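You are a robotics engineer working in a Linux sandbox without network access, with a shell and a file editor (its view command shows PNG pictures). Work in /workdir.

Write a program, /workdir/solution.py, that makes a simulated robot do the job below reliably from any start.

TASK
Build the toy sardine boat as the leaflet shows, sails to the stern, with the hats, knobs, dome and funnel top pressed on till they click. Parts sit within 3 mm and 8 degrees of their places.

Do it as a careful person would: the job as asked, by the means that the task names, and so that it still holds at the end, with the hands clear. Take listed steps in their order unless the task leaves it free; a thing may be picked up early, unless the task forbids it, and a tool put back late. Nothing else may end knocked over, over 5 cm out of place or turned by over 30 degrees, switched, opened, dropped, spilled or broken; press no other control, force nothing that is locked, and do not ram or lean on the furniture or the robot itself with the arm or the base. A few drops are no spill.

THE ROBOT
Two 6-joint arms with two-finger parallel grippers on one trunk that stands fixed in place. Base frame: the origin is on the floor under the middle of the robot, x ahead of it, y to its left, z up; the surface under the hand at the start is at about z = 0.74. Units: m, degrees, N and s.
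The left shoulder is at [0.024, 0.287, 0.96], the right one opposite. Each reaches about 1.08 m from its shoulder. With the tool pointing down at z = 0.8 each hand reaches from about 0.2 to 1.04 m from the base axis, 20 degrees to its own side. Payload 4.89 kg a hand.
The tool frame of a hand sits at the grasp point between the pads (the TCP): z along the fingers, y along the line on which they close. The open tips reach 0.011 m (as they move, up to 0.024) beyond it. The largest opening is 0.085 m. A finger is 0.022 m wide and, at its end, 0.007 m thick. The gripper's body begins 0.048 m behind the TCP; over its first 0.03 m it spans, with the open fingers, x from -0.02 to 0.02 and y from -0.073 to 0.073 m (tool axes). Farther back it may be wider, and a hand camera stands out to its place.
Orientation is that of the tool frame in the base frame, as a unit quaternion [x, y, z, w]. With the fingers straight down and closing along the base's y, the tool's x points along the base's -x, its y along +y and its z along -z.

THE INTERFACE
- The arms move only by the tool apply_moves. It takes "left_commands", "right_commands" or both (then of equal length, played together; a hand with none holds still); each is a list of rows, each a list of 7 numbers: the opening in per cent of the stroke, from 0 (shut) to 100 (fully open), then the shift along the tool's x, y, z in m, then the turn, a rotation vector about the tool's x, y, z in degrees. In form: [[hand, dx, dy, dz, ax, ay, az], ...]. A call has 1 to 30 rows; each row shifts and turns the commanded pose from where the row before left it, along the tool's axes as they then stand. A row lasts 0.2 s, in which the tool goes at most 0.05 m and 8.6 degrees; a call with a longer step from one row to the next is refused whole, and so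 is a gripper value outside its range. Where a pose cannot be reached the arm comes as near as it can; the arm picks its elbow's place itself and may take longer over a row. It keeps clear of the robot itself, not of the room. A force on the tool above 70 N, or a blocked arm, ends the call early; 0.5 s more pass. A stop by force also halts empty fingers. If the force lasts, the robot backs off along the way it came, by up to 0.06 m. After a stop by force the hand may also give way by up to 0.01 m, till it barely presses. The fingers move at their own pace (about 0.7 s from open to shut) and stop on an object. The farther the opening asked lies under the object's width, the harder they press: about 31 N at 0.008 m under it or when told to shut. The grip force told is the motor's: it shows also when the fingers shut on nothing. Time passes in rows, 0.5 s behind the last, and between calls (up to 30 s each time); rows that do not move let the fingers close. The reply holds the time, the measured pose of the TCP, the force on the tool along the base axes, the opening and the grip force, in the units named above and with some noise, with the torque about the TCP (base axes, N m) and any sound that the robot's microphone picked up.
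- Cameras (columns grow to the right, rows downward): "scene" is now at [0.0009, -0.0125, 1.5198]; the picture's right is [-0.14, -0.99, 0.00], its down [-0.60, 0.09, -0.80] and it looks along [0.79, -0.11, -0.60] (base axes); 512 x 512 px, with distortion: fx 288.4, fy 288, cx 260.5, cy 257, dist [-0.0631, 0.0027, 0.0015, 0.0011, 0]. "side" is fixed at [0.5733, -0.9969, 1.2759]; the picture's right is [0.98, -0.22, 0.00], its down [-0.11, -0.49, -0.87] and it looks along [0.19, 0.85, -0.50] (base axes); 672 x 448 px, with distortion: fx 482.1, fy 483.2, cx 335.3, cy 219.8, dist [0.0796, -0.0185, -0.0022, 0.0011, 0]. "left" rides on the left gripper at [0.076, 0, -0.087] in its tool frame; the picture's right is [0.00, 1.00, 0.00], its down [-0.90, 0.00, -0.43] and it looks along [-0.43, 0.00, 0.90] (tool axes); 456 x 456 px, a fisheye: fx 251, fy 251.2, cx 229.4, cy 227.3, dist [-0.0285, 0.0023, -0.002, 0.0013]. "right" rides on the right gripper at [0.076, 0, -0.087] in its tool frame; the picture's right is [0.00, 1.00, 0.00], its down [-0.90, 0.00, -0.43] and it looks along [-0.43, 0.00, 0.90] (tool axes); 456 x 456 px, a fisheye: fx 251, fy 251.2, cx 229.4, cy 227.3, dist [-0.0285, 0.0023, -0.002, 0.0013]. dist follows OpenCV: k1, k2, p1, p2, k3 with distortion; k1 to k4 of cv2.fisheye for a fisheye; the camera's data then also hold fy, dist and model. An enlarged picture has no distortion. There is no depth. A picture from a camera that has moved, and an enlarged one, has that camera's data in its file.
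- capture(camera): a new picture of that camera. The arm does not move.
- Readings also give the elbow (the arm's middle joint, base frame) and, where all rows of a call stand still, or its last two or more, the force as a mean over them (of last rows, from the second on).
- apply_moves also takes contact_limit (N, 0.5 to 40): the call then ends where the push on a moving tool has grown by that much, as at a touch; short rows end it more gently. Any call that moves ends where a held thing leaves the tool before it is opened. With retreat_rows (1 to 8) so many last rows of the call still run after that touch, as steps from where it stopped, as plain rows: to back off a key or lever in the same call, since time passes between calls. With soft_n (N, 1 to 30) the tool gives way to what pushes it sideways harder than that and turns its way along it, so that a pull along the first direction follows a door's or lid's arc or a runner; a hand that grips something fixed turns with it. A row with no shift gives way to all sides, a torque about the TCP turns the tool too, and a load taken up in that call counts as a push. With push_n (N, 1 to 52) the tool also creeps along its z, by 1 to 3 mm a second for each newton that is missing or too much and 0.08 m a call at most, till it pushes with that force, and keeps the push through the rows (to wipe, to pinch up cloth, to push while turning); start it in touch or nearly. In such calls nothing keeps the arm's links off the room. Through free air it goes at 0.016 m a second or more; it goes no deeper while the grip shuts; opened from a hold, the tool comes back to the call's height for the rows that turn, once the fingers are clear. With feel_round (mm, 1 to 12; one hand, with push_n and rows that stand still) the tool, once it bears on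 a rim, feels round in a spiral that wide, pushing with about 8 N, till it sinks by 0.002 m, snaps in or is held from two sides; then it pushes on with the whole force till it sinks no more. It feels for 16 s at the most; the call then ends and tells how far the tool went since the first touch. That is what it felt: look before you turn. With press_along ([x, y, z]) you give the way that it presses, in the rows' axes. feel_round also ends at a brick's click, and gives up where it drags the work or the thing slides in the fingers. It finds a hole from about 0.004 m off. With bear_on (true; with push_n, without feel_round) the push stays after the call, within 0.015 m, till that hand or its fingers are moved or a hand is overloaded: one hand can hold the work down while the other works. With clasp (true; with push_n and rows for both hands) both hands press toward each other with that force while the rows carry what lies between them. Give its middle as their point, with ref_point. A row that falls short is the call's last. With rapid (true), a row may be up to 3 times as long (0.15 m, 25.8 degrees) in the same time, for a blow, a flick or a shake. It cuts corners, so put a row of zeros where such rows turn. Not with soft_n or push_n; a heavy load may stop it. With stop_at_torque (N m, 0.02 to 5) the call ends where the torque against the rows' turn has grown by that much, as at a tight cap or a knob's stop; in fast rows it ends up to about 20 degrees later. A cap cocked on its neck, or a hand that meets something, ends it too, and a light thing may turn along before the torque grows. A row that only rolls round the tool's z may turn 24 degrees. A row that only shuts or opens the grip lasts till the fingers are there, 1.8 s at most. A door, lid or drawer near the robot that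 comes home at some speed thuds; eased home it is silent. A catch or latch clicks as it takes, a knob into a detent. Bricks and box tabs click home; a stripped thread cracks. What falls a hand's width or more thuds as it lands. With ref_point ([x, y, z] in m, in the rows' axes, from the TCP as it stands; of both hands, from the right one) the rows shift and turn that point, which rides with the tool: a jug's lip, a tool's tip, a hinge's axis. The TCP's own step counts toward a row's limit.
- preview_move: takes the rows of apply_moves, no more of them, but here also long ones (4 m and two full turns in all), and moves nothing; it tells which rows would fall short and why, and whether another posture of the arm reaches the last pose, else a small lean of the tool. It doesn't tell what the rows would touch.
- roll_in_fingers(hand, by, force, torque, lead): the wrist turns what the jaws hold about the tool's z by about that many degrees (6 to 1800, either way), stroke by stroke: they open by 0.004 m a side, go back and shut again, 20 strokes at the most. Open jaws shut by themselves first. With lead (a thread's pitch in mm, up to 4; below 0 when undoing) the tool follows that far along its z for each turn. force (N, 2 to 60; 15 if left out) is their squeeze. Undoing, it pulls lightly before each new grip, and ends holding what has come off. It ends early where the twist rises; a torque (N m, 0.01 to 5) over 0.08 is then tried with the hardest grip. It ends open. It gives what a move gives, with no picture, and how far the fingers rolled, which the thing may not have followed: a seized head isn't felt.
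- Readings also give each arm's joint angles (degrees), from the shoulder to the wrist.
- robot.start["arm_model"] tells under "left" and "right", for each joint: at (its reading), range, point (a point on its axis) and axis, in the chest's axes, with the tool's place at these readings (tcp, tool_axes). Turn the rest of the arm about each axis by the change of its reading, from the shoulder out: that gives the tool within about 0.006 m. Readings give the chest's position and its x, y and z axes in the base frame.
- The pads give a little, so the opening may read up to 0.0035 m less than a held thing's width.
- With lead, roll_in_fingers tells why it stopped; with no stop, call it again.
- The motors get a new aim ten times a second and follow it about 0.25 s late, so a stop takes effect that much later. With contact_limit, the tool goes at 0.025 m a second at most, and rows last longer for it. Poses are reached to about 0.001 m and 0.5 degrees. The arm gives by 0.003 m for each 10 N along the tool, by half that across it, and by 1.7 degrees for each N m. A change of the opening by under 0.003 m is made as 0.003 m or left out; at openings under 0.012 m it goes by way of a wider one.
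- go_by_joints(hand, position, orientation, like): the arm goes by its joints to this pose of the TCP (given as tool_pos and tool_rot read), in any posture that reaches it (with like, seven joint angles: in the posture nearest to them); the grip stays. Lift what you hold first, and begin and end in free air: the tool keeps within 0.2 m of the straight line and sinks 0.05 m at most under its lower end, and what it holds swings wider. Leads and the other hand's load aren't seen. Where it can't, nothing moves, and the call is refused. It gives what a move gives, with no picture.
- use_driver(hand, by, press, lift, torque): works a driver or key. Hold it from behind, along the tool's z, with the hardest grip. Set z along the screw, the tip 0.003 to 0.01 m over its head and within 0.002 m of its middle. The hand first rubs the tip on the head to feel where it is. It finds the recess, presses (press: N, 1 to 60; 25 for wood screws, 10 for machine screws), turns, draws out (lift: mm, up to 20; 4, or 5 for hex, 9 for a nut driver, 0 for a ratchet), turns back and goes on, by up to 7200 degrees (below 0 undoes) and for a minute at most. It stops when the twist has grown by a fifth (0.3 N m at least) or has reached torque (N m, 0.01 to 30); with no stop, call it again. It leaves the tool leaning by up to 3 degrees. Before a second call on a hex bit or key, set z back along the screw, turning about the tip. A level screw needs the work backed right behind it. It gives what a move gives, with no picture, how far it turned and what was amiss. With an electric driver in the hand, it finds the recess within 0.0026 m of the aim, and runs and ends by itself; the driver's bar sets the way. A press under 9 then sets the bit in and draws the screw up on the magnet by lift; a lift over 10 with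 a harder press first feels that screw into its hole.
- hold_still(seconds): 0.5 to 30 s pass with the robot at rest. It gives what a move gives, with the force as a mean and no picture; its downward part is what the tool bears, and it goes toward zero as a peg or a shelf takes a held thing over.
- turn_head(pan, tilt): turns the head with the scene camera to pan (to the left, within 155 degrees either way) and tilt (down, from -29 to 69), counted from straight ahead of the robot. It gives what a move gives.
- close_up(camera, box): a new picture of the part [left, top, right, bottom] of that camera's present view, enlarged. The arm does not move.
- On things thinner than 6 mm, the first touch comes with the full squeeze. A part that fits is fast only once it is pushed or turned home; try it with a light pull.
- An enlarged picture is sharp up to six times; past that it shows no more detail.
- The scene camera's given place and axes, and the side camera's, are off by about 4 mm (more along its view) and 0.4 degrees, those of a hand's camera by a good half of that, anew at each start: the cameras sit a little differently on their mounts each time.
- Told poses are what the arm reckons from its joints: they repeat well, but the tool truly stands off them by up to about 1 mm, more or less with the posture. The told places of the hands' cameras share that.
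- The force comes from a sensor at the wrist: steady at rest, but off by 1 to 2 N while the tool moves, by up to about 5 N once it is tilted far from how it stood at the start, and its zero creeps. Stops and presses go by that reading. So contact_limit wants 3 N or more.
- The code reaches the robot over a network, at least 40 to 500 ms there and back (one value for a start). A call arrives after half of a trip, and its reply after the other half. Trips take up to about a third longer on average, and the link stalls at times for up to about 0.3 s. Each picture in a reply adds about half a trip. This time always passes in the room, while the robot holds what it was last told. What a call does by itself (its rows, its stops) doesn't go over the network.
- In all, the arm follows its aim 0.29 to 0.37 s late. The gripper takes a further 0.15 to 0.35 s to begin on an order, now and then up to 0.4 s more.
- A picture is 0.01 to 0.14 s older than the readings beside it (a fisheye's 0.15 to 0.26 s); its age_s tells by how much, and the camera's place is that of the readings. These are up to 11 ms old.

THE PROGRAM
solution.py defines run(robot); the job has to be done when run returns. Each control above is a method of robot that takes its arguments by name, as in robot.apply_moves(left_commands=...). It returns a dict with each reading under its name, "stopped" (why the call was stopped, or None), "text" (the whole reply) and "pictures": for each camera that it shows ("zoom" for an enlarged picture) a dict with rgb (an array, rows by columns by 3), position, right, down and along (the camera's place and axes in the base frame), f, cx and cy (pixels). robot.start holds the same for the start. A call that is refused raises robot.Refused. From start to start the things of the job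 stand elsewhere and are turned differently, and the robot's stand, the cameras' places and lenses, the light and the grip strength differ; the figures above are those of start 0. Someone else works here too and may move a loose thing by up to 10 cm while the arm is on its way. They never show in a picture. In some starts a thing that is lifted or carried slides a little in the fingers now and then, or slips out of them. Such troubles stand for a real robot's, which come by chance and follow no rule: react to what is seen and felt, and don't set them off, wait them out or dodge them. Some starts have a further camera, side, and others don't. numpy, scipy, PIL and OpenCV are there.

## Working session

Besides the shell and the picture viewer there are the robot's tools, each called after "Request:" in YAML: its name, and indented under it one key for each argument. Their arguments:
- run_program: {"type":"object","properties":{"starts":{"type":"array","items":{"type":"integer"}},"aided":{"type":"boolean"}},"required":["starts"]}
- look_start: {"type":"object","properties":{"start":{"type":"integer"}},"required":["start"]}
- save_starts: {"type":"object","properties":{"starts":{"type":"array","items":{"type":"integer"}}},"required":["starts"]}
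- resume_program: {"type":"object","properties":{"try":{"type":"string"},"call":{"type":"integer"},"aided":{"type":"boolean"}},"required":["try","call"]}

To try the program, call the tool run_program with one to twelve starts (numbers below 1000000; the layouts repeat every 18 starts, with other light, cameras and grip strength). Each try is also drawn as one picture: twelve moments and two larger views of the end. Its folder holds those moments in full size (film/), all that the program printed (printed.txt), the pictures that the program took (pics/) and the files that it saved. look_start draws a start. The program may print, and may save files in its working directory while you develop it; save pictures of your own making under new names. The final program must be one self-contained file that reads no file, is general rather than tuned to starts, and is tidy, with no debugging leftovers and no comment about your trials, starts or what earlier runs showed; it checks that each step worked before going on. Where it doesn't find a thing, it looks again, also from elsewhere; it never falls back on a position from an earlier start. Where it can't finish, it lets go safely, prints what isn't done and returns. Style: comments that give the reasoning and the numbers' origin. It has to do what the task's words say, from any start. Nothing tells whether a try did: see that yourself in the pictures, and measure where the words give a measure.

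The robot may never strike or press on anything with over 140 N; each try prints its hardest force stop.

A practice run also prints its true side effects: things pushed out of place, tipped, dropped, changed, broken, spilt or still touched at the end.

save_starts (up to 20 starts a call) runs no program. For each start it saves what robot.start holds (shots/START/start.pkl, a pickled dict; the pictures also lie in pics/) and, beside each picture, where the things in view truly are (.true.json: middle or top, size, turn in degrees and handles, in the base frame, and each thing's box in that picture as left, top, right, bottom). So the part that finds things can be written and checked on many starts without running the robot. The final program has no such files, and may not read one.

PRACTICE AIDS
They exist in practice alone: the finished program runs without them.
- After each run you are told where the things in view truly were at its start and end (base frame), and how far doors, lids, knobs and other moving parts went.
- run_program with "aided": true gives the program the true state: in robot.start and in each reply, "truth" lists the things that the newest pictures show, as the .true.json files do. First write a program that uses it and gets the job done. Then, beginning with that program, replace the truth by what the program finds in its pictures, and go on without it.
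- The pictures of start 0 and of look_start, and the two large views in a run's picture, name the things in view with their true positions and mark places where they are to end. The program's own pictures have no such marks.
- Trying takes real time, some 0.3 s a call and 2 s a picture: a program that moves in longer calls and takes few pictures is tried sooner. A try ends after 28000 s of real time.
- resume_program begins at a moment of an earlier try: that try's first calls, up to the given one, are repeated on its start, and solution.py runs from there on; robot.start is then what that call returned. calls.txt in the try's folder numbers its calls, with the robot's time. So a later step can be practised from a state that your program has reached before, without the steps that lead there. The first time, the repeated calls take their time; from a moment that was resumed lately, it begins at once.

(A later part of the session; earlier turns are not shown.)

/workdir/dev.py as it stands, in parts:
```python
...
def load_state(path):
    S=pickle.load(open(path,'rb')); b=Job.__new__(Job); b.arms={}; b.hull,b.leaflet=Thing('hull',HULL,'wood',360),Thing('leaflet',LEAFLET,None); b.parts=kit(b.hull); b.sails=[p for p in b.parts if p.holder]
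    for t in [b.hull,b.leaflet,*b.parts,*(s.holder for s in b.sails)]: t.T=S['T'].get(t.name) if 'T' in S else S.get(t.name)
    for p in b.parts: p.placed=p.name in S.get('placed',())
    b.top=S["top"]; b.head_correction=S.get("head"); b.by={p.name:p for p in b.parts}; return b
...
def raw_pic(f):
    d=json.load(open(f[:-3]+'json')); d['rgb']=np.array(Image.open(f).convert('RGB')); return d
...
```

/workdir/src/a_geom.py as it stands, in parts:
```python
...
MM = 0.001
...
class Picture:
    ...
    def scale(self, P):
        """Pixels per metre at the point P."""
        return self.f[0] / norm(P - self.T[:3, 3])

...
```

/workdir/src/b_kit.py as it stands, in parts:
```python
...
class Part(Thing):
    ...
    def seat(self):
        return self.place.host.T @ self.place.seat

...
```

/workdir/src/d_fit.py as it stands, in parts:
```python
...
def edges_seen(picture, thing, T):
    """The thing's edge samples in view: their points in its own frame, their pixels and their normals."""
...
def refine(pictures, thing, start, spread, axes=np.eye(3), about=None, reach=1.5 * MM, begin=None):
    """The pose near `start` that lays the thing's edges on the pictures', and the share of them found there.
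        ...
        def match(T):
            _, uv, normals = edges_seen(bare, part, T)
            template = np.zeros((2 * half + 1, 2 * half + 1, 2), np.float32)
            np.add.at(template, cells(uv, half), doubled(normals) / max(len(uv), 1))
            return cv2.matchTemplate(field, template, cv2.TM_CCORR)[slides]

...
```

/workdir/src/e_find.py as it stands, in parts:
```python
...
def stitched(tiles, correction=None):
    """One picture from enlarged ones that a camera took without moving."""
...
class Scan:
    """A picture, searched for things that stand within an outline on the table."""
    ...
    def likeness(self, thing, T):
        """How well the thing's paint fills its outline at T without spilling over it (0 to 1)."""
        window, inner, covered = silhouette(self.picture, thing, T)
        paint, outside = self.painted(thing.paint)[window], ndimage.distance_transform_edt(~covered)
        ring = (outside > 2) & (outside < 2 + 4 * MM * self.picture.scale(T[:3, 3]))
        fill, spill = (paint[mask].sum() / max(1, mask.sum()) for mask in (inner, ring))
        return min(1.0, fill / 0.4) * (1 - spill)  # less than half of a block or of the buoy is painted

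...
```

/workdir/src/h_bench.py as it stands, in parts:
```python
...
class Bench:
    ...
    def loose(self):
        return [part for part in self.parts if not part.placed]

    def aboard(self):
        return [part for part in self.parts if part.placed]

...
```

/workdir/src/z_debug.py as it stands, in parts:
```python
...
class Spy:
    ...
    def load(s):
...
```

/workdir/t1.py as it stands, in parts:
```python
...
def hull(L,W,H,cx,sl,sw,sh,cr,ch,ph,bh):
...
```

```bash
cd /workdir; cat src/i_hands.py
```

```text
# ---------------------------------------------------------------------------
# Handling a part
# ---------------------------------------------------------------------------

FLAT = (5, 5, 0.7, 0.05, 0.05, 5)  # the doubt about a thing that rests on a level surface: mm, then degrees
SNAP = 2 * MM  # how far a cap sinks as it clicks
HEAVY = 3.0  # N; no part weighs over 1 N, so a hand that bears this much has lifted the boat along with it


class Hands(Bench):
    def visibility(self, arm, thing, T, above=0.0):
        """The share of a thing, up from a height, that other things would leave in view from a tool pose."""
        counts = [np.sum(edges_seen(arm.view(things, T), thing, thing.T)[0][:, 2] >= above)
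                  for things in (self.things(), [])]
        return counts[0] / max(counts[1], 30)

    def pictures_of(self, arm, thing, margin=8 * MM):
        """A close-up of a thing, after one of its top if it is tall."""
        P = thing.corners()
        views = [P[P[:, 2] > P[:, 2].max() - 0.03], P] if np.ptp(P[:, 2]) > 0.1 else [P]
        return [arm.look((P[:, None] + CUBE[::2] * margin).reshape(-1, 3), self.things()) for P in views]

    def lose(self, part):
        part.misses.append(part.T[:3, 3])
        part.astray = True
        raise Setback(f'the {part.name} is not where it was seen')

    def sight(self, arm, part):
        """Measure a loose part from close by."""
        spread, turns = FLAT, (-4, 0, 4) if part.period else (0,)
        if part.holder and part.holder.T is not None and norm(gap(part.holder.T, part.T)[:3] - PLATE * UP) < 0.015:
            # A mast leans in its holder, and from above that looks much like a shift: the holder fixes its foot.
            T, support = locate(self.pictures_of(arm, part.holder), part.holder, FLAT, 8 * MM, turns)
            spread, turns = (4, 4, 0.7, 2, 2, 4), (0,)
            if support > SEEN:
                part.holder.T, spread = T, (0.3, 0.3, 0.3, 1.2, 1.2, 3)
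                part.T = T @ level(0, 0, PLATE, 180 * round(yaw_of(inverse(T) @ part.T) / 180))
        T, support = locate(self.pictures_of(arm, part), part, spread, 8 * MM, turns)
        if support < (SEEN if part.astray else SURE):  # one that is astray has just been examined
            self.lose(part)
        part.T = T

    def viewpoints(self, arm, part):
        """Rate and give three tool poses for seeing a part: close, unhindered and up to a radian apart."""
        middle, relief, options = middle_of(part.corners()), Relief(self.things()), []
        for heading, pitch in itertools.product(range(-150, 151, 30), (-25, 0, 20, 40)):
            # The camera's axis crosses the tool's 72 mm beyond the TCP.
            tools = [aim(middle, heading, pitch) @ pose(-(part.shape.size() / 2 + back) * UP)
                     for back in (0.06, 0.12, 0.2)]
            for T in itertools.islice((T for T in tools if relief.room(arm.side, T, arm.opening) >= 8), 1):
                sight = (T @ MOUNT)[:3, 3] - middle
                options.append((min(0.8, self.visibility(arm, part, T)) / norm(sight), unit(sight), T))
        chosen = []
        for _ in range(min(3, len(options))):
            rated = [(worth * min([1] + [norm(sight - view[1]) for view in chosen]), sight, T)
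                     for worth, sight, T in options]
            chosen.append(max(rated, key=lambda view: view[0]))
        return sum(view[0] for view in chosen), arm, [view[2] for view in chosen]

    def examine(self, part):
        """Look at a part that went astray from several sides, to tell how it lies; give the arm that looked."""
        _, arm, views = max((self.viewpoints(arm, part) for arm in self.arms.values()), key=lambda rated: rated[0])
        if len(views) < 2:
            self.lose(part)
        reach, pictures = 0.025 + part.shape.size() / 5, []  # the survey may have it on the wrong level
        for T in views:
            self.travel(arm, T)
            pictures += self.pictures_of(arm, part, 0.7 * reach)[-1:]
        T, supports = how_it_lies(pictures, part, reach, [p for p in self.parts if p in self.things(part)])
        if sorted(supports)[-2] < SURE:
            self.lose(part)
        part.T = T
        drops = np.array([TABLE] + [floor.z for floor in self.floors()]) - part.corners()[:, 2].min()
        if np.abs(drops).min() < 2.5 * MM:
            part.T = raised(part.T, drops[np.abs(drops).argmin()])
        return arm

    def pick(self, part, transfer):
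        arm, grip, slant = self.arms[transfer.side], transfer.grip, transfer.slant
        twist, lift = level(0, 0, 0, transfer.twist), headroom(part, grip)
        part.T = transfer.pick @ transfer.hold @ inverse(twist)
        arm.jaws = gape(grip, transfer.twist)
        hovers = [shifted(transfer.pick, lift * slant + 0.02 * k * UP) for k in range(6)]
        hovers = [T for T in hovers if joints(arm.side, T, 3) is not None]
        self.travel(arm, max(hovers, key=lambda T: min(0.8, self.visibility(arm, part, T))))
        self.sight(arm, part)
        part.astray = True  # till it has been set down as planned
        tool = part.T @ twist @ inverse(transfer.hold)
        above = shifted(tool, lift * slant - 8 * MM * UP * (slant is UP))
        arm.go(straight(arm.aimed, above, 0.02))
        zero = arm.force
        arm.follow(straight(above, tool, 4 * MM) + [tool], contact_limit=4)
        if arm.T[2, 3] > tool[2, 3] + 2 * MM:
            arm.go(straight(arm.aimed, above, 0.01))
            raise Setback(f'the fingers met something beside the {part.name}')
        arm.resync()
        arm.set_jaws(0)
        part.T = part.T @ twist
        arm.part, arm.grip, arm.hold = part, grip, inverse(arm.T) @ part.T
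        arm.hold[1, 3] -= apply(arm.hold, (0, 0, grip.low * MM))[1]  # the jaws centre it
        if not -3 < arm.opening - grip.width < 2:
            self.release(arm, slant)
            raise Setback(f'the jaws did not close on the {part.name}')
        lifted = raised((upright(part.T) if tilt_of(part.T) < 5 else part.T) @ inverse(arm.hold), 1 * MM)
        clear = raised(lifted, 0.03 if part.holder else 0.01) if slant is UP else shifted(lifted, lift * slant)
        gripped = arm.aimed
        arm.go(straight(gripped, lifted, 2 * MM) + straight(lifted, clear, 6 * MM))
        if zero[2] - arm.force[2] > HEAVY:
            arm.follow(straight(arm.aimed, gripped, 2 * MM) + [gripped])
            self.release(arm, slant)
            raise Setback(f'the {part.name} is caught on something')

    def release(self, arm, slant=UP):
        part, arm.part = arm.part, None
        arm.set_jaws(max(arm.opening, arm.grip.width) + RELEASE)
        arm.resync()
        arm.go(straight(arm.aimed, shifted(arm.aimed, (headroom(part, arm.grip) - 5 * MM) * slant), 0.01))

    def check_hold(self, arm, pictures):
        """Measure how the part sits in the fingers; tell whether it was seen there."""
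        part, axes = arm.part, arm.T[:3, :3]
        part.T = arm.T @ arm.hold
        centre = apply(part.T, (0, 0, (arm.grip.low + 3) * MM))
        # The part's size in the picture tells its distance less well than the arm knows it from the grip.
        along = unit(centre - pictures[0].T[:3, 3])
        slanted = np.column_stack([np.cross(axes[:, 1], along), axes[:, 1], along])
        if part.holder:  # the round mast may roll between the pads
            own = np.column_stack([np.cross(axes[:, 1], part.T[:3, 2]), axes[:, 1], part.T[:3, 2]])
            T, support = best_fit(refine(pictures, part, part.T, (1.5, 0.3, 0.1, 1, 2, 6), (slanted, own), centre,
                                         4 * MM, part.T @ level(0, 0, 0, roll)) for roll in range(-15, 16, 3))
        else:
            T, support = refine(pictures, part, part.T, (1.5, 0.3, 0.1, 0.4, 1, 0.5), (slanted, axes), centre)
        if support < CLEAR:
            # It may have slid between the pads, or swung about the line on which they close.
            swung = [nudged(T, np.r_[0, 0, 0, np.radians(a) * axes[:, 1]], centre) for a in range(-30, 31, 3)]
            for begin in search(pictures[-1 if part.holder else 0], part, swung, 0.01, 1 * MM, axes.T[::2]):
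                slid, better = refine(pictures, part, begin, (3, 0.3, 3, 0.6, 4, 1), axes, centre, 2 * MM)
                if better > support + 0.15:  # the looser fit alone gains up to 0.1
                    T, support = slid, better
        if support > SEEN:
            part.T, arm.hold = T, inverse(arm.T) @ T
        return support > SEEN

    def line_up(self, arm, place):
        """Look at the part in the hand and at its host in the same pictures, so that their errors cancel.

        Gives the host's pose as they show it.
        """
        part, host, things = arm.part, place.host, self.things()
        mouth = apply(host.T @ place.seat, CUBE * (0.015, 0.015, -min(0.02, place.depth)) + place.depth * UP)
        P = part.corners()
        pictures = [arm.look(np.vstack([mouth, P[P[:, 2] < part.T[2, 3] + 0.06]]), things)]
        if part.holder:
            pictures.append(arm.look(P, things))
        elif host is self.hull:
            pictures.append(arm.look(apply(host.T, np.r_[place.seat[:2, 3], 0] + CUBE * (0.1, 0.06, 0.02)), things))
        elif host in self.sails:
            pictures.append(arm.look(host.corners(), things))
        seen = self.check_hold(arm, pictures)
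        if host is BARE_TABLE:
            return host.T
        if not seen:
            raise Setback(f'the {part.name} is not seen in the fingers')
        for picture in pictures:
            picture.screens = arm.screens(things)
        if host is self.hull:
            return self.sight_hull(pictures, (2, 2, 0.7, 0.25, 0.25, 0.6), 10 * MM)
        lean = 1.5 if host in self.sails else 0.7
        T, support = locate(pictures, host, (1.5, 1.5, 0.6, lean, lean, 3), 5 * MM)
        if support < SEEN:
            if host in self.parts:
                host.placed, host.astray = False, True
            raise Setback(f'the {host.name} is not where it was')
        host.T = T
        return T

    def approach(self, arm, place):
        """The tool's pose over a place, with the part as it is held and turned as suits the arm best; or None."""
        part, relief, G = arm.part, Relief(self.things(arm.part)), inverse(arm.hold)
        # The hold is never quite the planned one, so the limits are eased: the part may
        # be let go 1.5 mm high, or up to 11 mm high if that is only to set it down.
        for drop in (1.5 * MM,) if place.depth else (1.5 * MM, 5 * MM, 11 * MM):
            goal, lift = raised(place.host.T @ landing(place, arm.grip), drop), place.depth + HOVER - 1.5 * MM
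            for _, tool in stances(relief, arm.side, part, goal, G, arm.grip.width + RELEASE - 2, lift, leeway=3):
                if route(relief, arm.side, arm.aimed, raised(tool, lift), arm.opening, part, arm.hold):
                    return raised(tool, lift)
        return None

    def vantage(self, arm, host, over):
        """The pose `over`, or one beside it if a cap held there would hide the top of its host."""
        if host in self.parts:
            relief, aside = Relief(self.things(arm.part)), np.cross(over[:3, 1], UP)
            for T in (over, shifted(over, 0.02 * aside), shifted(over, -0.02 * aside)):
                arm.part.T = T @ arm.hold
                if (self.visibility(arm, host, T, host.shape.corners()[:, 2].max() - 0.025) > 0.3
                        and relief.room(arm.side, T, arm.opening, 3)):
                    return T
        return over

    def bring(self, arm, place):
        """Carry the part over its place and line it up; give the tool's pose for letting go, and the seat's."""
        for _ in range(3):
            over = self.approach(arm, place)
            if over is None:
                break
            self.travel(arm, self.vantage(arm, place.host, over))
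            spot = landing(place, arm.grip)
            spot = spot @ level(0, 0, 0, yaw_of(inverse(place.host.T @ spot) @ over @ arm.hold))
            planned = place.host.T @ spot @ inverse(arm.hold)
            host = self.line_up(arm, place)
            goal = host @ spot @ inverse(arm.hold)
            # A small correction leaves the planned margins as they are; a large one has to be planned anew.
            change = gap(planned, goal)
            if norm(change[:3]) < 6 * MM and norm(change[3:]) < np.radians(4):
                return goal, host @ place.seat
        raise Setback(f'the {arm.part.name}, as it is held, cannot be brought to its place')

    def lower(self, arm, goal, depth, home):
        """Slide the part down its pegs or into its socket, to the tool pose `goal` or until it catches for good.

        Gives the height at which it stopped, and the force reading in free air.
        """
        arm.settle(raised(goal, depth + 3 * MM if depth else arm.T[2, 3] - goal[2, 3]))
        zero = arm.force

        def height():
            return arm.T[2, 3] - goal[2, 3]

        for _ in range(3):
            # Slowly through the mouth, where it may catch, and faster from there on.
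            slow = np.arange(height() - 1 * MM, max(-1 * MM, depth - 4 * MM), -1.25 * MM)
            fast = np.arange(min(depth - 4 * MM, height() - 1 * MM), -1 * MM, -3 * MM)
            arm.follow([raised(arm.aimed, h - height()) for h in (*slow, *fast, -1 * MM, -1 * MM)], contact_limit=5)
            caught = height()
            if caught < home or not depth:
                break
            # Pegs and sockets are chamfered: leant on lightly, a part that has caught shows the way in.
            arm.press(zero, (5, 7, 8, 8), 2 * MM)
            if height() > caught - 1 * MM:
                break
        return height(), zero

    def put(self, arm, place):
        part = arm.part
        snaps = part.clicks and place is part.place
        # This far down, a part cannot miss any more: a cap is pressed the rest of the way, another part drops.
        engaged = min(place.depth - 3 * MM, 8 * MM)
        # The hull slides at 3 N, so a part that misses is lifted and tried 1.5 mm aside, never rubbed about.
        for miss in [np.zeros(3)] * 2 + [turn('z', angle) @ (1.5 * MM, 0, 0) for angle in (0, 180, 60, 240, 120, 300)]:
            goal, seat = self.bring(arm, place)
            arm.clicked = False
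            height, zero = self.lower(arm, shifted(goal, miss), place.depth, engaged if snaps else 2.5 * MM)
            if height < engaged or not place.depth:
                break
            arm.go(straight(arm.aimed, raised(arm.aimed, place.depth + HOVER - height), 5 * MM))
        else:
            raise Setback(f'the {part.name} does not go on')
        if snaps:
            arm.press(zero, (9, 13, 17, 21, 25), height + 1 * MM)
        if place.host.shape is HOLDER:
            other = next(sail for sail in self.sails if sail.holder is place.host)
            part.holder, other.holder = other.holder, part.holder
        self.release(arm)
        if place is not part.place:
            part.T = place.host.T @ place.seat
            part.astray = part.askew()
        elif not self.make_sure(arm, part, seat, height):
            raise Setback(f'the {part.name} is not home')

    def make_sure(self, arm, part, seat, proud):
        """See to it that a part, which may still stand `proud` of its seat, is home; tell whether it is."""
        home = self.click_home(arm, part, seat) if part.clicks else self.push_home(arm, part, seat, proud)
        if home:
            part.T, part.placed, part.astray = part.seat(), True, False
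        return home

    def push_home(self, arm, part, seat, proud):
        for presses_left in (2, 1, 0):
            part.T, fits = raised(seat, proud), []
            pictures = self.pictures_of(arm, part)
            for height in (0, proud) if proud > 2 * MM else (0,):
                part.T = raised(seat, height)
                fits.append(locate(pictures, part, (0.7, 0.7, 2, 2, 2, 3), 4 * MM))
            T, support = best_fit(fits)
            proud = max(0.0, T[2, 3] - seat[2, 3])
            part.T = raised(seat, proud)
            # One view tells the height to about 1 mm and the tilt to about 1.5 degrees.
            if support > SEEN and proud < 2.5 * MM and tilt_of(T) < 5:
                return True
            if support < LIKELY or not presses_left:
                return False
            self.press_on_top(arm, part, (6, 9))

    def click_home(self, arm, part, seat):
        """Press a cap till it clicks. It jams if it is pressed off its middle, so up to three spots are tried."""
        part.T, down = raised(seat, SNAP), False
        for behind in (1, -1, 3):
            if arm.clicked:
                break
            # A masthead has up to 7 mm of play, so the cap is sought anew each time.
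            T, support = locate(self.pictures_of(arm, part, 12 * MM), part, (3, 3, 0.5, 1.5, 1.5, 3), 8 * MM)
            if support < LIKELY:
                return False
            part.T = level(*T[:2, 3], seat[2, 3] + SNAP)
            down |= abs(self.press_on_top(arm, part, (12, 19, 26, 33, 40, 45, 48), behind) - SNAP) < 2.5 * MM
        if down and not arm.clicked:
            print(f'No click was heard from the {part.name}, but it is down and gives no further.')
        return arm.clicked or down

    def press_on_top(self, arm, part, forces, behind=1):
        """Press a part down with the shut fingertips, and tell how far below its supposed top they came to rest.

        Held between the pads, it would slide at 13 to 21 N. A leaning hand presses with the pads'
        slightly rounded corner, which is set `behind` the part's axis (mm).
        """
        top, relief = part.shape.corners()[:, 2].max() / MM, Relief(self.things(part))
        ways = cheapest_first([(abs(pitch) / 10, grip_pose(heading, pitch, 0, top, behind=behind if pitch else None))
                               for pitch in PITCHES for heading in ((0, 90) if part.period else (0,))],
                              lambda G: itertools.islice(stances(relief, arm.side, part, part.T, G, 12, 0.015), 1))
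        _, tool = next(ways, (None, None))
        if tool is None:
            raise Setback(f'the top of the {part.name} is out of reach')
        arm.jaws = 0
        self.travel(arm, raised(tool, 0.015))
        arm.settle(raised(tool, 9 * MM))
        zero = arm.force
        arm.follow(straight(arm.aimed, raised(arm.aimed, -12 * MM), 1.5 * MM), contact_limit=4)
        arm.press(zero, forces, 8 * MM)
        sunk = tool[2, 3] - arm.T[2, 3]
        arm.go(straight(arm.aimed, raised(tool, 0.015), 5 * MM))
        if relief.room(arm.side, arm.aimed, 30, 3):
            arm.set_jaws(30)  # so that the camera sees the part again
        return sunk

    def let_go(self, arm):
        """Lower the hand just where it is till it touches down, and open it."""
        bottom = raised(arm.aimed, TABLE - 10 * MM - arm.part.corners()[:, 2].min())
        if not arm.follow(straight(arm.aimed, bottom, 4 * MM) + [bottom], contact_limit=4):
            raise Setback(f'there is nothing under the {arm.part.name} to set it on')
        self.release(arm)
```

```bash
cd /workdir; cat src/z_debug.py; cat dev.py; cat t19.py; ls runs; ls runs/029_start230 | head -20
```

```text
# ======== development only ========
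import pickle, time, traceback
from PIL import Image
np.set_printoptions(precision=1, suppress=True, linewidth=200)
D6 = np.array([1e3, 1e3, 1e3, 57.296, 57.296, 57.296])
DBG = dict(calls=0, n=0, log=[], depth=0, last=None)
def say(*a):
    DBG['log'].append(' '.join(str(x) for x in a))
def flush():
    open('log.txt', 'w').write('\n'.join(DBG['log']) + '\n')
def draw(pictures, thing, T, tag):
    ims = []
    for pic in pictures:
        im = pic.rgb.copy()
        for p in edges_seen(pic, thing, T)[1]:
            cv2.circle(im, tuple(np.round(p * 16).astype(int)), 10, (255, 0, 255), -1, cv2.LINE_AA, 4)
        ims.append(im)
    h = max(i.shape[0] for i in ims)
    DBG['n'] += 1
    Image.fromarray(np.hstack([np.pad(i, ((0, h - len(i)), (0, 0), (0, 0))) for i in ims])).save(f"f{DBG['n']:03d}.jpg", quality=88)
    pickle.dump(dict(pics=[dict(rgb=cv2.imencode('.png', p.rgb)[1], f=p.f, centre=p.centre, T=p.T, told=p.told, screens=[(t.name, S) for t, S in p.screens]) for p in pictures], name=thing.name, T=T, prior=thing.T), open(f"f{DBG['n']:03d}.pkl", 'wb'))
    return f"f{DBG['n']:03d}"
def wrap_fit(name):
    inner = globals()[name]
    def outer(pictures, thing, *a, **k):
        DBG['depth'] += 1
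        try: T, s = inner(pictures, thing, *a, **k)
        finally: DBG['depth'] -= 1
        if not DBG['depth']:
            say(f'   {name} {thing.name} s={s:.2f} d=', gap(thing.T, T) * D6, draw(pictures, thing, T, name))
        return T, s
    globals()[name] = outer
def quiet(owner, name):
    inner = getattr(owner, name) if owner else globals()[name]
    def outer(*a, **k):
        DBG['depth'] += 1
        try: return inner(*a, **k)
        finally: DBG['depth'] -= 1
    setattr(owner, name, outer) if owner else globals().__setitem__(name, outer)
wrap_fit('refine'); wrap_fit('locate')
quiet(Scan, 'candidates'); quiet(Bench, 'find_leaflet'); quiet(Bench, 'find_sails'); quiet(None, 'mount_error')
def after(owner, name, f, before=None):
    inner = getattr(owner, name)
    def outer(self, *a, **k):
        if before: before(self, *a, **k)
        r = inner(self, *a, **k)
        if f: f(self, r, *a, **k)
        return r
    setattr(owner, name, outer)
after(Arm, 'find_mount', lambda s, r: say('calib', s.side, round(r[1], 2), gap(np.eye(4), r[0]) * D6))
def _found(s, r, picture, scores):
    im = picture.rgb.copy()
    for t in s.things():
        for p in edges_seen(picture, t, t.T)[1]:
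            cv2.circle(im, tuple(np.round(p * 16).astype(int)), 8, (255, 0, 255), -1, cv2.LINE_AA, 4)
    DBG['n'] += 1
    Image.fromarray(im).save(f"f{DBG['n']:03d}.jpg")
    say('found', f"f{DBG['n']:03d}", *[f"{p.name}:{scores.get(p, 0):.2f}" for p in s.loose() if scores.get(p, 0) < 0.65])
after(Bench, 'find_parts', _found)
after(Bench, 'survey', lambda s, r: say('survey', *[f'{t.name}={t.T[0,3]*1e3:.0f},{t.T[1,3]*1e3:.0f},{yaw_of(t.T):.0f}' for t in s.things()]))
def _pick(s, part, t):
    say(f' pick {part.name} {t.side} {np.array(t.grip[1:6], float)} tw {t.twist} pitch {-np.degrees(np.arcsin(t.pick[2,0])):.0f} at', part.T[:3, 3] * 1e3, 'call', DBG['calls'])
after(Hands, 'pick', lambda s, r, part, t: say(f'   load {(DBG["zero"] - s.arms[t.side].force[2]):.2f}'), _pick)
after(Arm, 'follow', None, lambda s, path, **k: DBG.update(zero=s.force[2]) if 'contact_limit' in k else None)
def _state(s, part):
    flush()
    keep = s.robot
    s.robot = None
    state = dict(T={t.name: t.T for t in s.things()}, placed=[p.name for p in s.aboard()], holders=[p.holder.name for p in s.sails], head=s.head_correction, top=s.top,
                 arms={k: (a.bias, a.correction, a.aimed, a.jaws) for k, a in s.arms.items()})
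    s.robot = keep
    pickle.dump(state, open(f"state{DBG['calls']}.pkl", 'wb'))
    say(f"== {part.name} call {DBG['calls']} t={time.time() - DBG['t0']:.0f}")
after(Job, 'advance', None, _state)
_init = Setback.__init__
def _setback(s, *a):
    _init(s, *a); say('SETBACK', *a, 'call', DBG['calls']); flush()
Setback.__init__ = _setback
def _follow(s, r, path, **k):
    if k or r or DBG.get('press') or not s.jaws and len(path) == 2:
        say(f'     {s.side[0]} n={len(path)} {list(k.values()) or ""} {'stop' if r else ''} z={s.T[2,3]*1e3:.1f} short', (s.T[:3, 3] - path[-1][:3, 3]) * 1e3, 'F', s.force, f'open {s.opening:.1f}', *DBG['extra'])
after(Arm, 'follow', _follow)
after(Arm, 'press', lambda s, r, *a: DBG.update(press=0), lambda s, *a: DBG.update(press=1))
after(Hands, 'put', None, lambda s, arm, place: say(' put on', place.host.name, 'call', DBG['calls']))
class Spy:
    def __init__(s, robot): s._r = robot
    def __getattr__(s, n):
        v = getattr(s._r, n)
        if not callable(v) or n == 'Refused': return v
        def call(**k):
            DBG['calls'] += 1
            r = v(**k)
            for t in r.get('truth') or (): DBG.setdefault('truth', {})[t['name']] = t
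            DBG['extra'] = [l[:100] for l in r['text'].split('\n') if l.split(':')[0] not in r and 'truth' not in l[:12] and 'joints allow' not in l and l.strip() and 'stopped in row' not in l]
            DBG['extra'] += [f'{k}={r[k]}' for k in r if 'sound' in k or 'hear' in k]
            for k2 in r:
                if k2 not in DBG.setdefault('keys', set(s._r.start)): DBG['keys'].add(k2); say('     NEWKEY', k2[:150], str(r[k2])[:80] if k2 != 'truth' else '', 'call', DBG['calls'])
            if DBG['extra'] and n == 'apply_moves' and 'contact_limit' not in k and not DBG.get('press'): say('     !', DBG['extra'])
            if r.get('stopped') and 'force on the tool changed' not in r['stopped']: say('     STOP', r['stopped'], 'call', DBG['calls'], 'open', r['left_opening'], r['right_opening'], r['left_tool_pos'], r['right_tool_pos'])
            return r
        return call
def _resume(spy):
    import base64
    S = pickle.loads(base64.b64decode(STATE))
    spy.start = spy.hold_still(seconds=0.5)
    def load(s):
        by = {p.holder.name: p.holder for p in s.sails}
        for p, n in zip(s.sails, S.get('holders', by)): p.holder = by[n]
        for t in [s.hull, s.leaflet, *s.parts, *by.values()]: t.T = S['T'].get(t.name)
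        for p in s.parts: p.placed = p.name in S['placed']
        s.head_correction, s.top = S['head'], S['top']
        for k, a in s.arms.items():
            a.bias, a.correction, a.aimed, a.jaws = S['arms'][k]; a.read(spy.start)
        def once(): del s.survey
        def once2(): del s.fetch_early
        s.fetch_early = once2
        for p in s.parts: p.astray = p.name in ASTRAY
        if ASTRAY:
            for a in s.arms.values(): a.aimed = a.T; a.jaws = a.opening
        else: s.survey = once
    Bench.calibrate = load
STATE = None; ASTRAY = ()
def attempt(step, *a):
    try: step(*a)
    except Setback as e: print(f'Setback: {e}.'); return False
    except Exception as e: say('ERROR', traceback.format_exc()); print('ERROR', repr(e)); flush(); return False
    return True
quiet(Bench, 'whereabouts')
_lies = how_it_lies
def how_it_lies(pictures, part, *a):
    DBG['depth'] += 1
    try: T, sup = _lies(pictures, part, *a)
    finally: DBG['depth'] -= 1
    say('   examine', part.name, 'guess', apply(part.T, part.shape.middle()) * 1e3, 'is', apply(T, part.shape.middle()) * 1e3, 'axis', np.round(T[:3, 2] * 100), f'tilt {tilt_of(T):.0f} s=', np.round(sup * 100), draw(pictures, part, T, ''))
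    return T, sup
_run = run
def run(robot):
    DBG['t0'] = time.time()
    try:
        spy = Spy(robot)
        if STATE: _resume(spy)
        _run(spy)
    except Exception as e:
        say(traceback.format_exc()); print('EXC', repr(e))
    say('end', DBG['calls'], round(time.time() - DBG['t0']))
    flush()
after(Hands, 'press_on_top', lambda s, r, arm, part, *a: say(f' top {part.name} sunk {r*1e3:.1f} click {arm.clicked} pitch {-np.degrees(np.arcsin(arm.T[2,0])):.0f}', a[1:]))
import glob as _g
for _f in sorted(_g.glob('/workdir/src/[a-y]_*.py')): exec(compile(open(_f).read(),_f,'exec'))
from PIL import Image
import pickle, json, time, sys
np.set_printoptions(precision=2,suppress=True,linewidth=170)
def sheet(ims,cols,out='/workdir/v/a.png'):
    h=max(i.shape[0] for i in ims); w=max(i.shape[1] for i in ims)
    W=np.zeros((h*((len(ims)+cols-1)//cols),w*cols,3),np.uint8)
    for k,i in enumerate(ims): W[k//cols*h:k//cols*h+i.shape[0],k%cols*w:k%cols*w+i.shape[1]]=i
    Image.fromarray(W).save(out)
NAMES={'boat cabin':'cabin','boat wheelhouse':'wheelhouse','wheelhouse roof':'roof','boat funnel':'funnel','red boat lamp':'red lamp','green boat lamp':'green lamp','boat lifebuoy':'lifebuoy','toy skipper':'skipper','toy deckhand':'deckhand'}
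def truth(s):
    th={}
    for f in _g.glob(f'/workdir/shots/{s%18}/pics/*.true.json'):
        for t in json.load(open(f))['things']: th[(t['name'],tuple(t['centre']))]=t
    hull=Thing('hull',HULL,'wood',360); parts=kit(hull); by={p.name:p for p in parts}; blocks=['aft sardine block','fore sardine block']
    for t in th.values():
        n=NAMES.get(t['name'],t['name']); T=level(*t['centre'][:2],TABLE,t['yaw'])
        if n=='boat hull': hull.T=shifted(T,(0,0,.042)); continue
        if n=='sardine block': n=blocks.pop(0)
        p=by[n]
        if p.holder: p.holder.T=T@pose((0.0243 if 'miz' in n else .0502,0,0)); T=shifted(p.holder.T,(0,0,PLATE))
        p.T=T
    return hull,parts
def overlay(pic,items,k=1):
    im=cv2.resize(pic.rgb,None,fx=k,fy=k,interpolation=cv2.INTER_CUBIC)
    for j,(thing,T) in enumerate(items):
        P,uv,n=edges_seen(pic,thing,T)
        for p in uv: cv2.circle(im,tuple(np.round(((p+0.5)*k-0.5)*16).astype(int)),12,((255,0,255),(0,255,255),(0,255,0))[j%3],-1,cv2.LINE_AA,4)
    return im
D6=np.array([1e3,1e3,1e3,57.296,57.296,57.296])
def load_state(path):
    S=pickle.load(open(path,'rb')); b=Job.__new__(Job); b.arms={}; b.hull,b.leaflet=Thing('hull',HULL,'wood',360),Thing('leaflet',LEAFLET,None); b.parts=kit(b.hull); b.sails=[p for p in b.parts if p.holder]
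    for t in [b.hull,b.leaflet,*b.parts,*(s.holder for s in b.sails)]: t.T=S['T'].get(t.name) if 'T' in S else S.get(t.name)
    for p in b.parts: p.placed=p.name in S.get('placed',())
    b.top=S["top"]; b.head_correction=S.get("head"); b.by={p.name:p for p in b.parts}; return b
def load_fit(run,n):
    D=pickle.load(open(_g.glob(f'/workdir/runs/{run}*')[0]+f'/f{n:03d}.pkl','rb')); pics=[]
    for d in D['pics']:
        p=Picture.__new__(Picture); p.rgb=cv2.imdecode(d['rgb'],1); p.size=np.array(p.rgb.shape[1::-1]); p.f,p.centre,p.T,p.told=d['f'],d['centre'],d['T'],d['told']; p.lens=p.k=p.lab=None; p.directions={}; p.screens=[]; p.named=d['screens']; pics.append(p)
    return pics,D
def world():
    hull=Thing('hull',HULL,'wood',360); parts=kit(hull)
    by={t.name:t for t in [hull,Thing('leaflet',LEAFLET,None),*parts,*(p.holder for p in parts if p.holder)]}
    return by
def load_full(run,n,opening=85):
    pics,D=load_fit(run,n); by=world()
    for p in pics:
        p.screens=[(fingers(opening) if nm=='fingers' else by[nm],T) for nm,T in p.named if nm=='fingers' or nm in by]
        for t,T in p.screens: t.T=T
    part=by[D['name']]; part.T=D['prior']
    return pics,part,by,D
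import re
def cases(run):
    """(name, state call, fit number, tilt, support) for each examine of a run"""
    out=[]
    for l in open(_g.glob(f'/workdir/runs/{run}*')[0]+'/log.txt'):
        if m:=re.match(r'== (.*) call (\d+)',l): name,call=m[1],int(m[2])
        if 'examine' in l: out.append((name,call,int(l.split()[-1][1:]),int(re.search(r'tilt (\d+)',l)[1]),sorted(map(float,re.search(r's= \[([^]]*)\]',l)[1].split()))[-2]))
    return out
def load_case(run,n):
    name,call=next(c[:2] for c in cases(run) if c[2]==n)
    b=load_state(_g.glob(f'/workdir/runs/{run}*')[0]+f'/state{call}.pkl'); p=b.by[name]; p.T=load_fit(run,n)[1]['T']
    drops=np.array([TABLE]+[f.z for f in b.floors()])-p.corners()[:,2].min()
    if np.abs(drops).min()<2.5*MM: p.T=raised(p.T,drops[np.abs(drops).argmin()])
    return b,p

def raw_pic(f):
    d=json.load(open(f[:-3]+'json')); d['rgb']=np.array(Image.open(f).convert('RGB')); return d
def surveys(run):
    """[(name, state call, [picture files per view], examined fit or None, drop position, truth)] for each survey followed by an examine"""
    R=_g.glob(f'/workdir/runs/{run}*')[0]; F=sorted(_g.glob(R+'/pics/*.png'),key=lambda f:int(f.split('/')[-1].split('_')[0]))
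    heads=[i for i,f in enumerate(F) if f.endswith('_scene.png') and not f.endswith('/000_scene.png')]
    out=[];k=-1;views=0;drop=None;tr=None;fresh=False
    for l in open(R+'/log.txt'):
        if l.startswith('found'): views+=1
        if l.startswith('survey'):
            k+=1; Z=[f for f in F[heads[k]+1:] if 'zoom' in f]; V=[Z[:4]]+[[z] for z in Z[4:3+views]]; views=0; fresh=True
        if m:=re.match(r'DROP .* at \[(.*)\]',l): drop=np.array(m[1].split(),float)/1e3; tr=None
        if m:=re.match(r'   truth \[(.*)\]',l): tr=np.array(m[1].split(','),float)
        if m:=re.match(r'== (.*) call (\d+)',l): name,call=m[1],int(m[2])
        if 'examine' in l:
            s=sorted(map(float,re.search(r's= \[([^]]*)\]',l)[1].split()))[-2]
            at=np.array(re.search(r' is \[([^]]*)\]',l)[1].split(),float)/1e3
            if fresh: out.append(dict(name=name,call=call,views=V,at=at if s>72 else tr,drop=drop,R=R,fit=int(l.split()[-1][1:])))
            fresh=False
        if l.startswith(' pick'): fresh=False
    return out
def load_views(c):
    b=load_state(c['R']+f"/state{c['call']}.pkl"); P=[stitched([raw_pic(f) for f in c['views'][0]],b.head_correction)]
    for (f,) in c['views'][1:]:
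        p=Picture(raw_pic(f)); p.screens=[(fingers(85),p.told@inverse(MOUNT))]; P.append(p)
    return b,P
from dev import *
import glob
def head(R):
    F=sorted(glob.glob(R+'/pics/*.png'),key=lambda f:int(f.split('/')[-1].split('_')[0]))
    heads=[i for i,f in enumerate(F) if f.endswith('_scene.png') and not f.endswith('/000_scene.png')]
    f=sorted(glob.glob(R+'/state*.pkl'),key=lambda f:int(f.split('state')[-1][:-4]))[0]
    b=load_state(f); Z=[]
    for f in F[heads[0]+1:]:
        if 'zoom' in f:
            if json.load(open(f[:-3]+'json'))['position'][2]<1.45: break
            Z.append(f)
    return b,stitched([raw_pic(f) for f in Z[-4:]],b.head_correction),len(Z)//4
if __name__=='__main__':
    ims=[]
    for R in ['runs/028_start226']:
        b,p,w=head(R); im=p.rgb.copy()
        cv2.polylines(im,[p.project(np.c_[b.top,np.full(len(b.top),TABLE)]).astype(np.int32)],True,(255,0,255),2)
        ims.append(cv2.resize(im,None,fx=1100/im.shape[1],fy=1100/im.shape[1],interpolation=cv2.INTER_AREA))
        s=Scan(p,square((0.85,b.hull.T[1,3]),(0.3,0.7))); uv=s.pixels(TABLE)
        grey=(sample(np.float32((s.chroma<12)&(s.lightness>40)),uv)>0.5)&p.inside(uv)
        ims.append(cv2.resize(np.dstack([np.uint8(grey.T[::-1,::-1])*255]*3),(1100,470)))
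    sheet(ims,1)
002_start0
003_start0
004_start0
005_start0
006_start0
007_start0
009_start17
010_start1
011_start0
011_start1
011_start17
012_start17
013_start108
014_start180
014_start181
014_start182
014_start183
014_start184
014_start185
014_start186
014_start187
014_start188
015_start13
016_start13
017_start13
017_start6
018_start6
019_start200
019_start201
019_start202
019_start203
019_start204
019_start205
019_start206
019_start207
019_start208
019_start209
019_start210
019_start211
020_start205
021_start205
022_start205
023_start200
023_start205
023_start207
023_start209
023_start212
023_start213
023_start214
023_start215
023_start216
023_start217
024_start218
024_start219
024_start220
024_start221
024_start222
024_start223
025_start222
026_start219
027_start223
028_start224
028_start225
028_start226
028_start227
028_start228
028_start229
029_start230
029_start231
029_start232
030_start230
031_start230
032_start217
033_start217
calls.txt
film
film.png
pics
printed.txt
solution.py
```

```bash
cd /workdir; cat > t27.py <<'E'
from dev import *
import glob
def panos(R):
    """(state, panorama) for each survey after the first"""
    F=sorted(glob.glob(R+'/pics/*.png'),key=lambda f:int(f.split('/')[-1].split('_')[0]))
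    heads=[i for i,f in enumerate(F) if f.endswith('_scene.png') and not f.endswith('/000_scene.png')]
    k=-1;fresh=False
    for l in open(R+'/log.txt'):
        if l.startswith('survey'): k+=1; fresh=True
        if (m:=re.match(r'== (.*) call (\d+)',l)) and fresh:
            fresh=False
            if 0<k<len(heads):
                b=load_state(R+f'/state{m[2]}.pkl'); Z=[f for f in F[heads[k]+1:] if 'zoom' in f][:4]
                if all(json.load(open(f[:-3]+'json'))['position'][2]>1.45 for f in Z): yield m[1],b,Z
if __name__=='__main__':
  for R in sorted(glob.glob('runs/02[348]_*')):
    if not glob.glob(R+'/log.txt'): continue
    last={}
    for name,b,Z in panos(R): last[name]=(b,Z)
    for name,(b,Z) in list(last.items())[-1:]:
        if len(b.aboard())<8: continue
        p=stitched([raw_pic(f) for f in Z],b.head_correction); scan=Scan(p,b.top)
        p.screens=[(t,t.T) for t in [b.hull,*b.aboard()]]
        out=[]
        for q in b.parts:
            if not q.placed and q.place.host in b.loose(): continue
            T=q.seat(); n=len(edges_seen(p,q,T)[0])
            T2,s=refine([p],q,T,(1.5,1.5,1.5,1,1,1),reach=3*MM)
            out.append(f"{'' if q.placed else '!'}{q.name[:7]}:{s*100:.0f}/{scan.likeness(q,T2)*100:.0f}/{n}")
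        print(R[5:],f'{p.scale(b.hull.T[:3,3])/1000:.2f}',*out,flush=True)
E
timeout 550 python3 t27.py
```

```text
023_start209 1.20 cabin:72/73/227 wheelho:100/39/100 roof:73/100/250 funnel:100/100/81 radar d:100/99/98 funnel :96/100/140 aft sar:97/88/159 fore sa:87/90/164 lifebuo:94/99/215 green l:100/100/80 red lam:100/100/89 skipper:98/100/103 deckhan:89/100/102 white h:96/98/176 red hat:81/100/168 !mizzen :16/44/311 !main sa:27/29/356
023_start213 1.22 cabin:92/85/199 wheelho:96/43/82 roof:98/100/251 funnel:100/100/81 radar d:100/100/97 funnel :96/100/140 aft sar:98/100/163 fore sa:96/95/163 !lifebuo:9/0/213 !green l:15/0/89 !red lam:15/0/75 !skipper:20/0/213 !deckhan:18/0/213 !mizzen :20/42/306 !main sa:14/30/380
023_start215 1.25 cabin:91/69/204 wheelho:88/39/81 roof:83/100/253 funnel:100/100/81 radar d:100/100/96 funnel :96/100/139 aft sar:92/96/164 fore sa:95/85/164 lifebuo:94/96/214 green l:100/82/44 red lam:100/100/90 skipper:94/100/105 deckhan:90/100/103 white h:95/100/169 red hat:94/100/168 mizzen :90/71/268 main sa:82/78/473 blue kn:100/100/73 !gold kn:65/0/25
024_start218 1.19 cabin:72/60/229 wheelho:90/1/82 roof:81/100/250 funnel:100/100/80 radar d:100/100/96 funnel :82/97/140 aft sar:97/94/163 fore sa:91/84/164 lifebuo:89/100/214 green l:100/100/75 red lam:100/100/88 skipper:93/100/105 deckhan:85/100/212 white h:87/81/175 !red hat:41/0/169 !mizzen :22/45/306 !main sa:24/21/379
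024_start219 1.23 cabin:85/68/199 wheelho:96/29/82 roof:100/100/250 funnel:100/100/83 radar d:100/100/96 funnel :95/99/140 aft sar:97/100/195 fore sa:98/100/163 lifebuo:96/99/213 green l:100/100/89 red lam:59/57/71 skipper:93/100/101 deckhan:97/100/104 white h:86/100/168 red hat:94/100/177 !mizzen :9/43/341 !main sa:38/38/408
024_start220 1.24 cabin:88/70/160 wheelho:80/26/81 roof:97/100/210 funnel:100/100/143 radar d:97/97/97 !funnel :33/2/140 aft sar:94/100/163 fore sa:97/100/163 lifebuo:87/96/214 green l:100/100/90 !red lam:16/0/73 !skipper:26/0/213 !deckhan:28/0/214 !mizzen :30/42/341 !main sa:26/41/460
024_start221 1.19 cabin:93/77/228 wheelho:92/35/82 roof:77/100/250 funnel:100/100/82 radar d:100/100/96 funnel :95/100/140 aft sar:99/100/163 fore sa:100/100/163 lifebuo:91/100/214 !green l:13/0/89 red lam:100/100/69 skipper:94/100/108 deckhan:90/100/213 white h:88/100/175 !red hat:22/0/174 !mizzen :11/34/288 !main sa:35/8/349
024_start222 1.22 cabin:81/71/228 wheelho:90/38/82 roof:80/100/251 funnel:100/100/82 radar d:100/100/95 funnel :95/100/140 aft sar:100/100/163 fore sa:99/100/163 lifebuo:92/97/213 green l:100/100/88 red lam:100/100/72 skipper:99/100/104 deckhan:89/100/211 white h:94/100/168 !red hat:22/0/174 !mizzen :12/37/311 !main sa:27/18/397
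024_start223 1.18 cabin:95/71/164 wheelho:100/33/83 roof:100/100/207 funnel:100/100/80 radar d:80/70/96 funnel :78/90/140 aft sar:99/100/163 fore sa:96/93/163 lifebuo:87/99/215 green l:100/100/72 red lam:100/100/89 !skipper:36/7/214 deckhan:91/100/104 red hat:87/100/176 !mizzen :32/52/261 !main sa:36/21/340
028_start224 1.22 cabin:89/70/225 wheelho:88/34/104 roof:93/100/242 funnel:100/100/81 radar d:100/100/97 funnel :92/94/140 aft sar:93/82/164 fore sa:97/99/164 lifebuo:93/100/213 green l:100/100/89 red lam:53/9/77 skipper:84/100/214 deckhan:96/100/102 !white h:32/0/174 red hat:93/100/175 !mizzen :24/24/312 !main sa:64/60/479
028_start225 1.20 cabin:83/75/229 wheelho:78/35/82 roof:84/100/250 funnel:100/100/81 radar d:100/100/96 funnel :96/95/140 aft sar:96/96/163 fore sa:90/84/164 lifebuo:93/77/215 green l:100/100/88 red lam:100/100/76 !skipper:29/0/214 deckhan:96/100/104 red hat:85/100/174 mizzen :87/63/306 !main sa:32/43/347 !blue kn:26/0/73
028_start227 1.16 cabin:83/80/208 wheelho:90/14/106 roof:85/100/268 funnel:100/100/80 !radar d:31/0/97 funnel :89/98/140 !aft sar:39/59/132 !fore sa:32/40/164 lifebuo:92/97/213 green l:100/94/53 red lam:100/100/87 !skipper:18/0/216 deckhan:91/100/104 red hat:87/100/168 mizzen :80/67/295 main sa:78/53/295 blue kn:24/79/72 !gold kn:0/0/0
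028_start228 1.15 cabin:86/78/209 wheelho:98/30/83 roof:99/100/250 funnel:100/100/142 radar d:96/67/96 !funnel :36/0/140 aft sar:57/84/163 fore sa:98/100/195 lifebuo:92/100/214 green l:100/100/89 red lam:48/15/65 !skipper:26/0/215 deckhan:79/100/105 red hat:90/100/176 mizzen :96/69/227 !main sa:12/52/294 !blue kn:0/0/0
028_start229 1.24 cabin:64/84/207 wheelho:94/38/81 roof:98/100/293 !funnel:26/0/144 !radar d:22/0/97 !funnel :27/1/140 aft sar:96/100/163 fore sa:95/100/195 !lifebuo:13/0/214 green l:100/100/89 red lam:100/17/20 skipper:97/100/101 deckhan:85/100/101 white h:89/100/169 red hat:79/100/176 !mizzen :25/39/341 main sa:88/64/446 !gold kn:0/0/0
```

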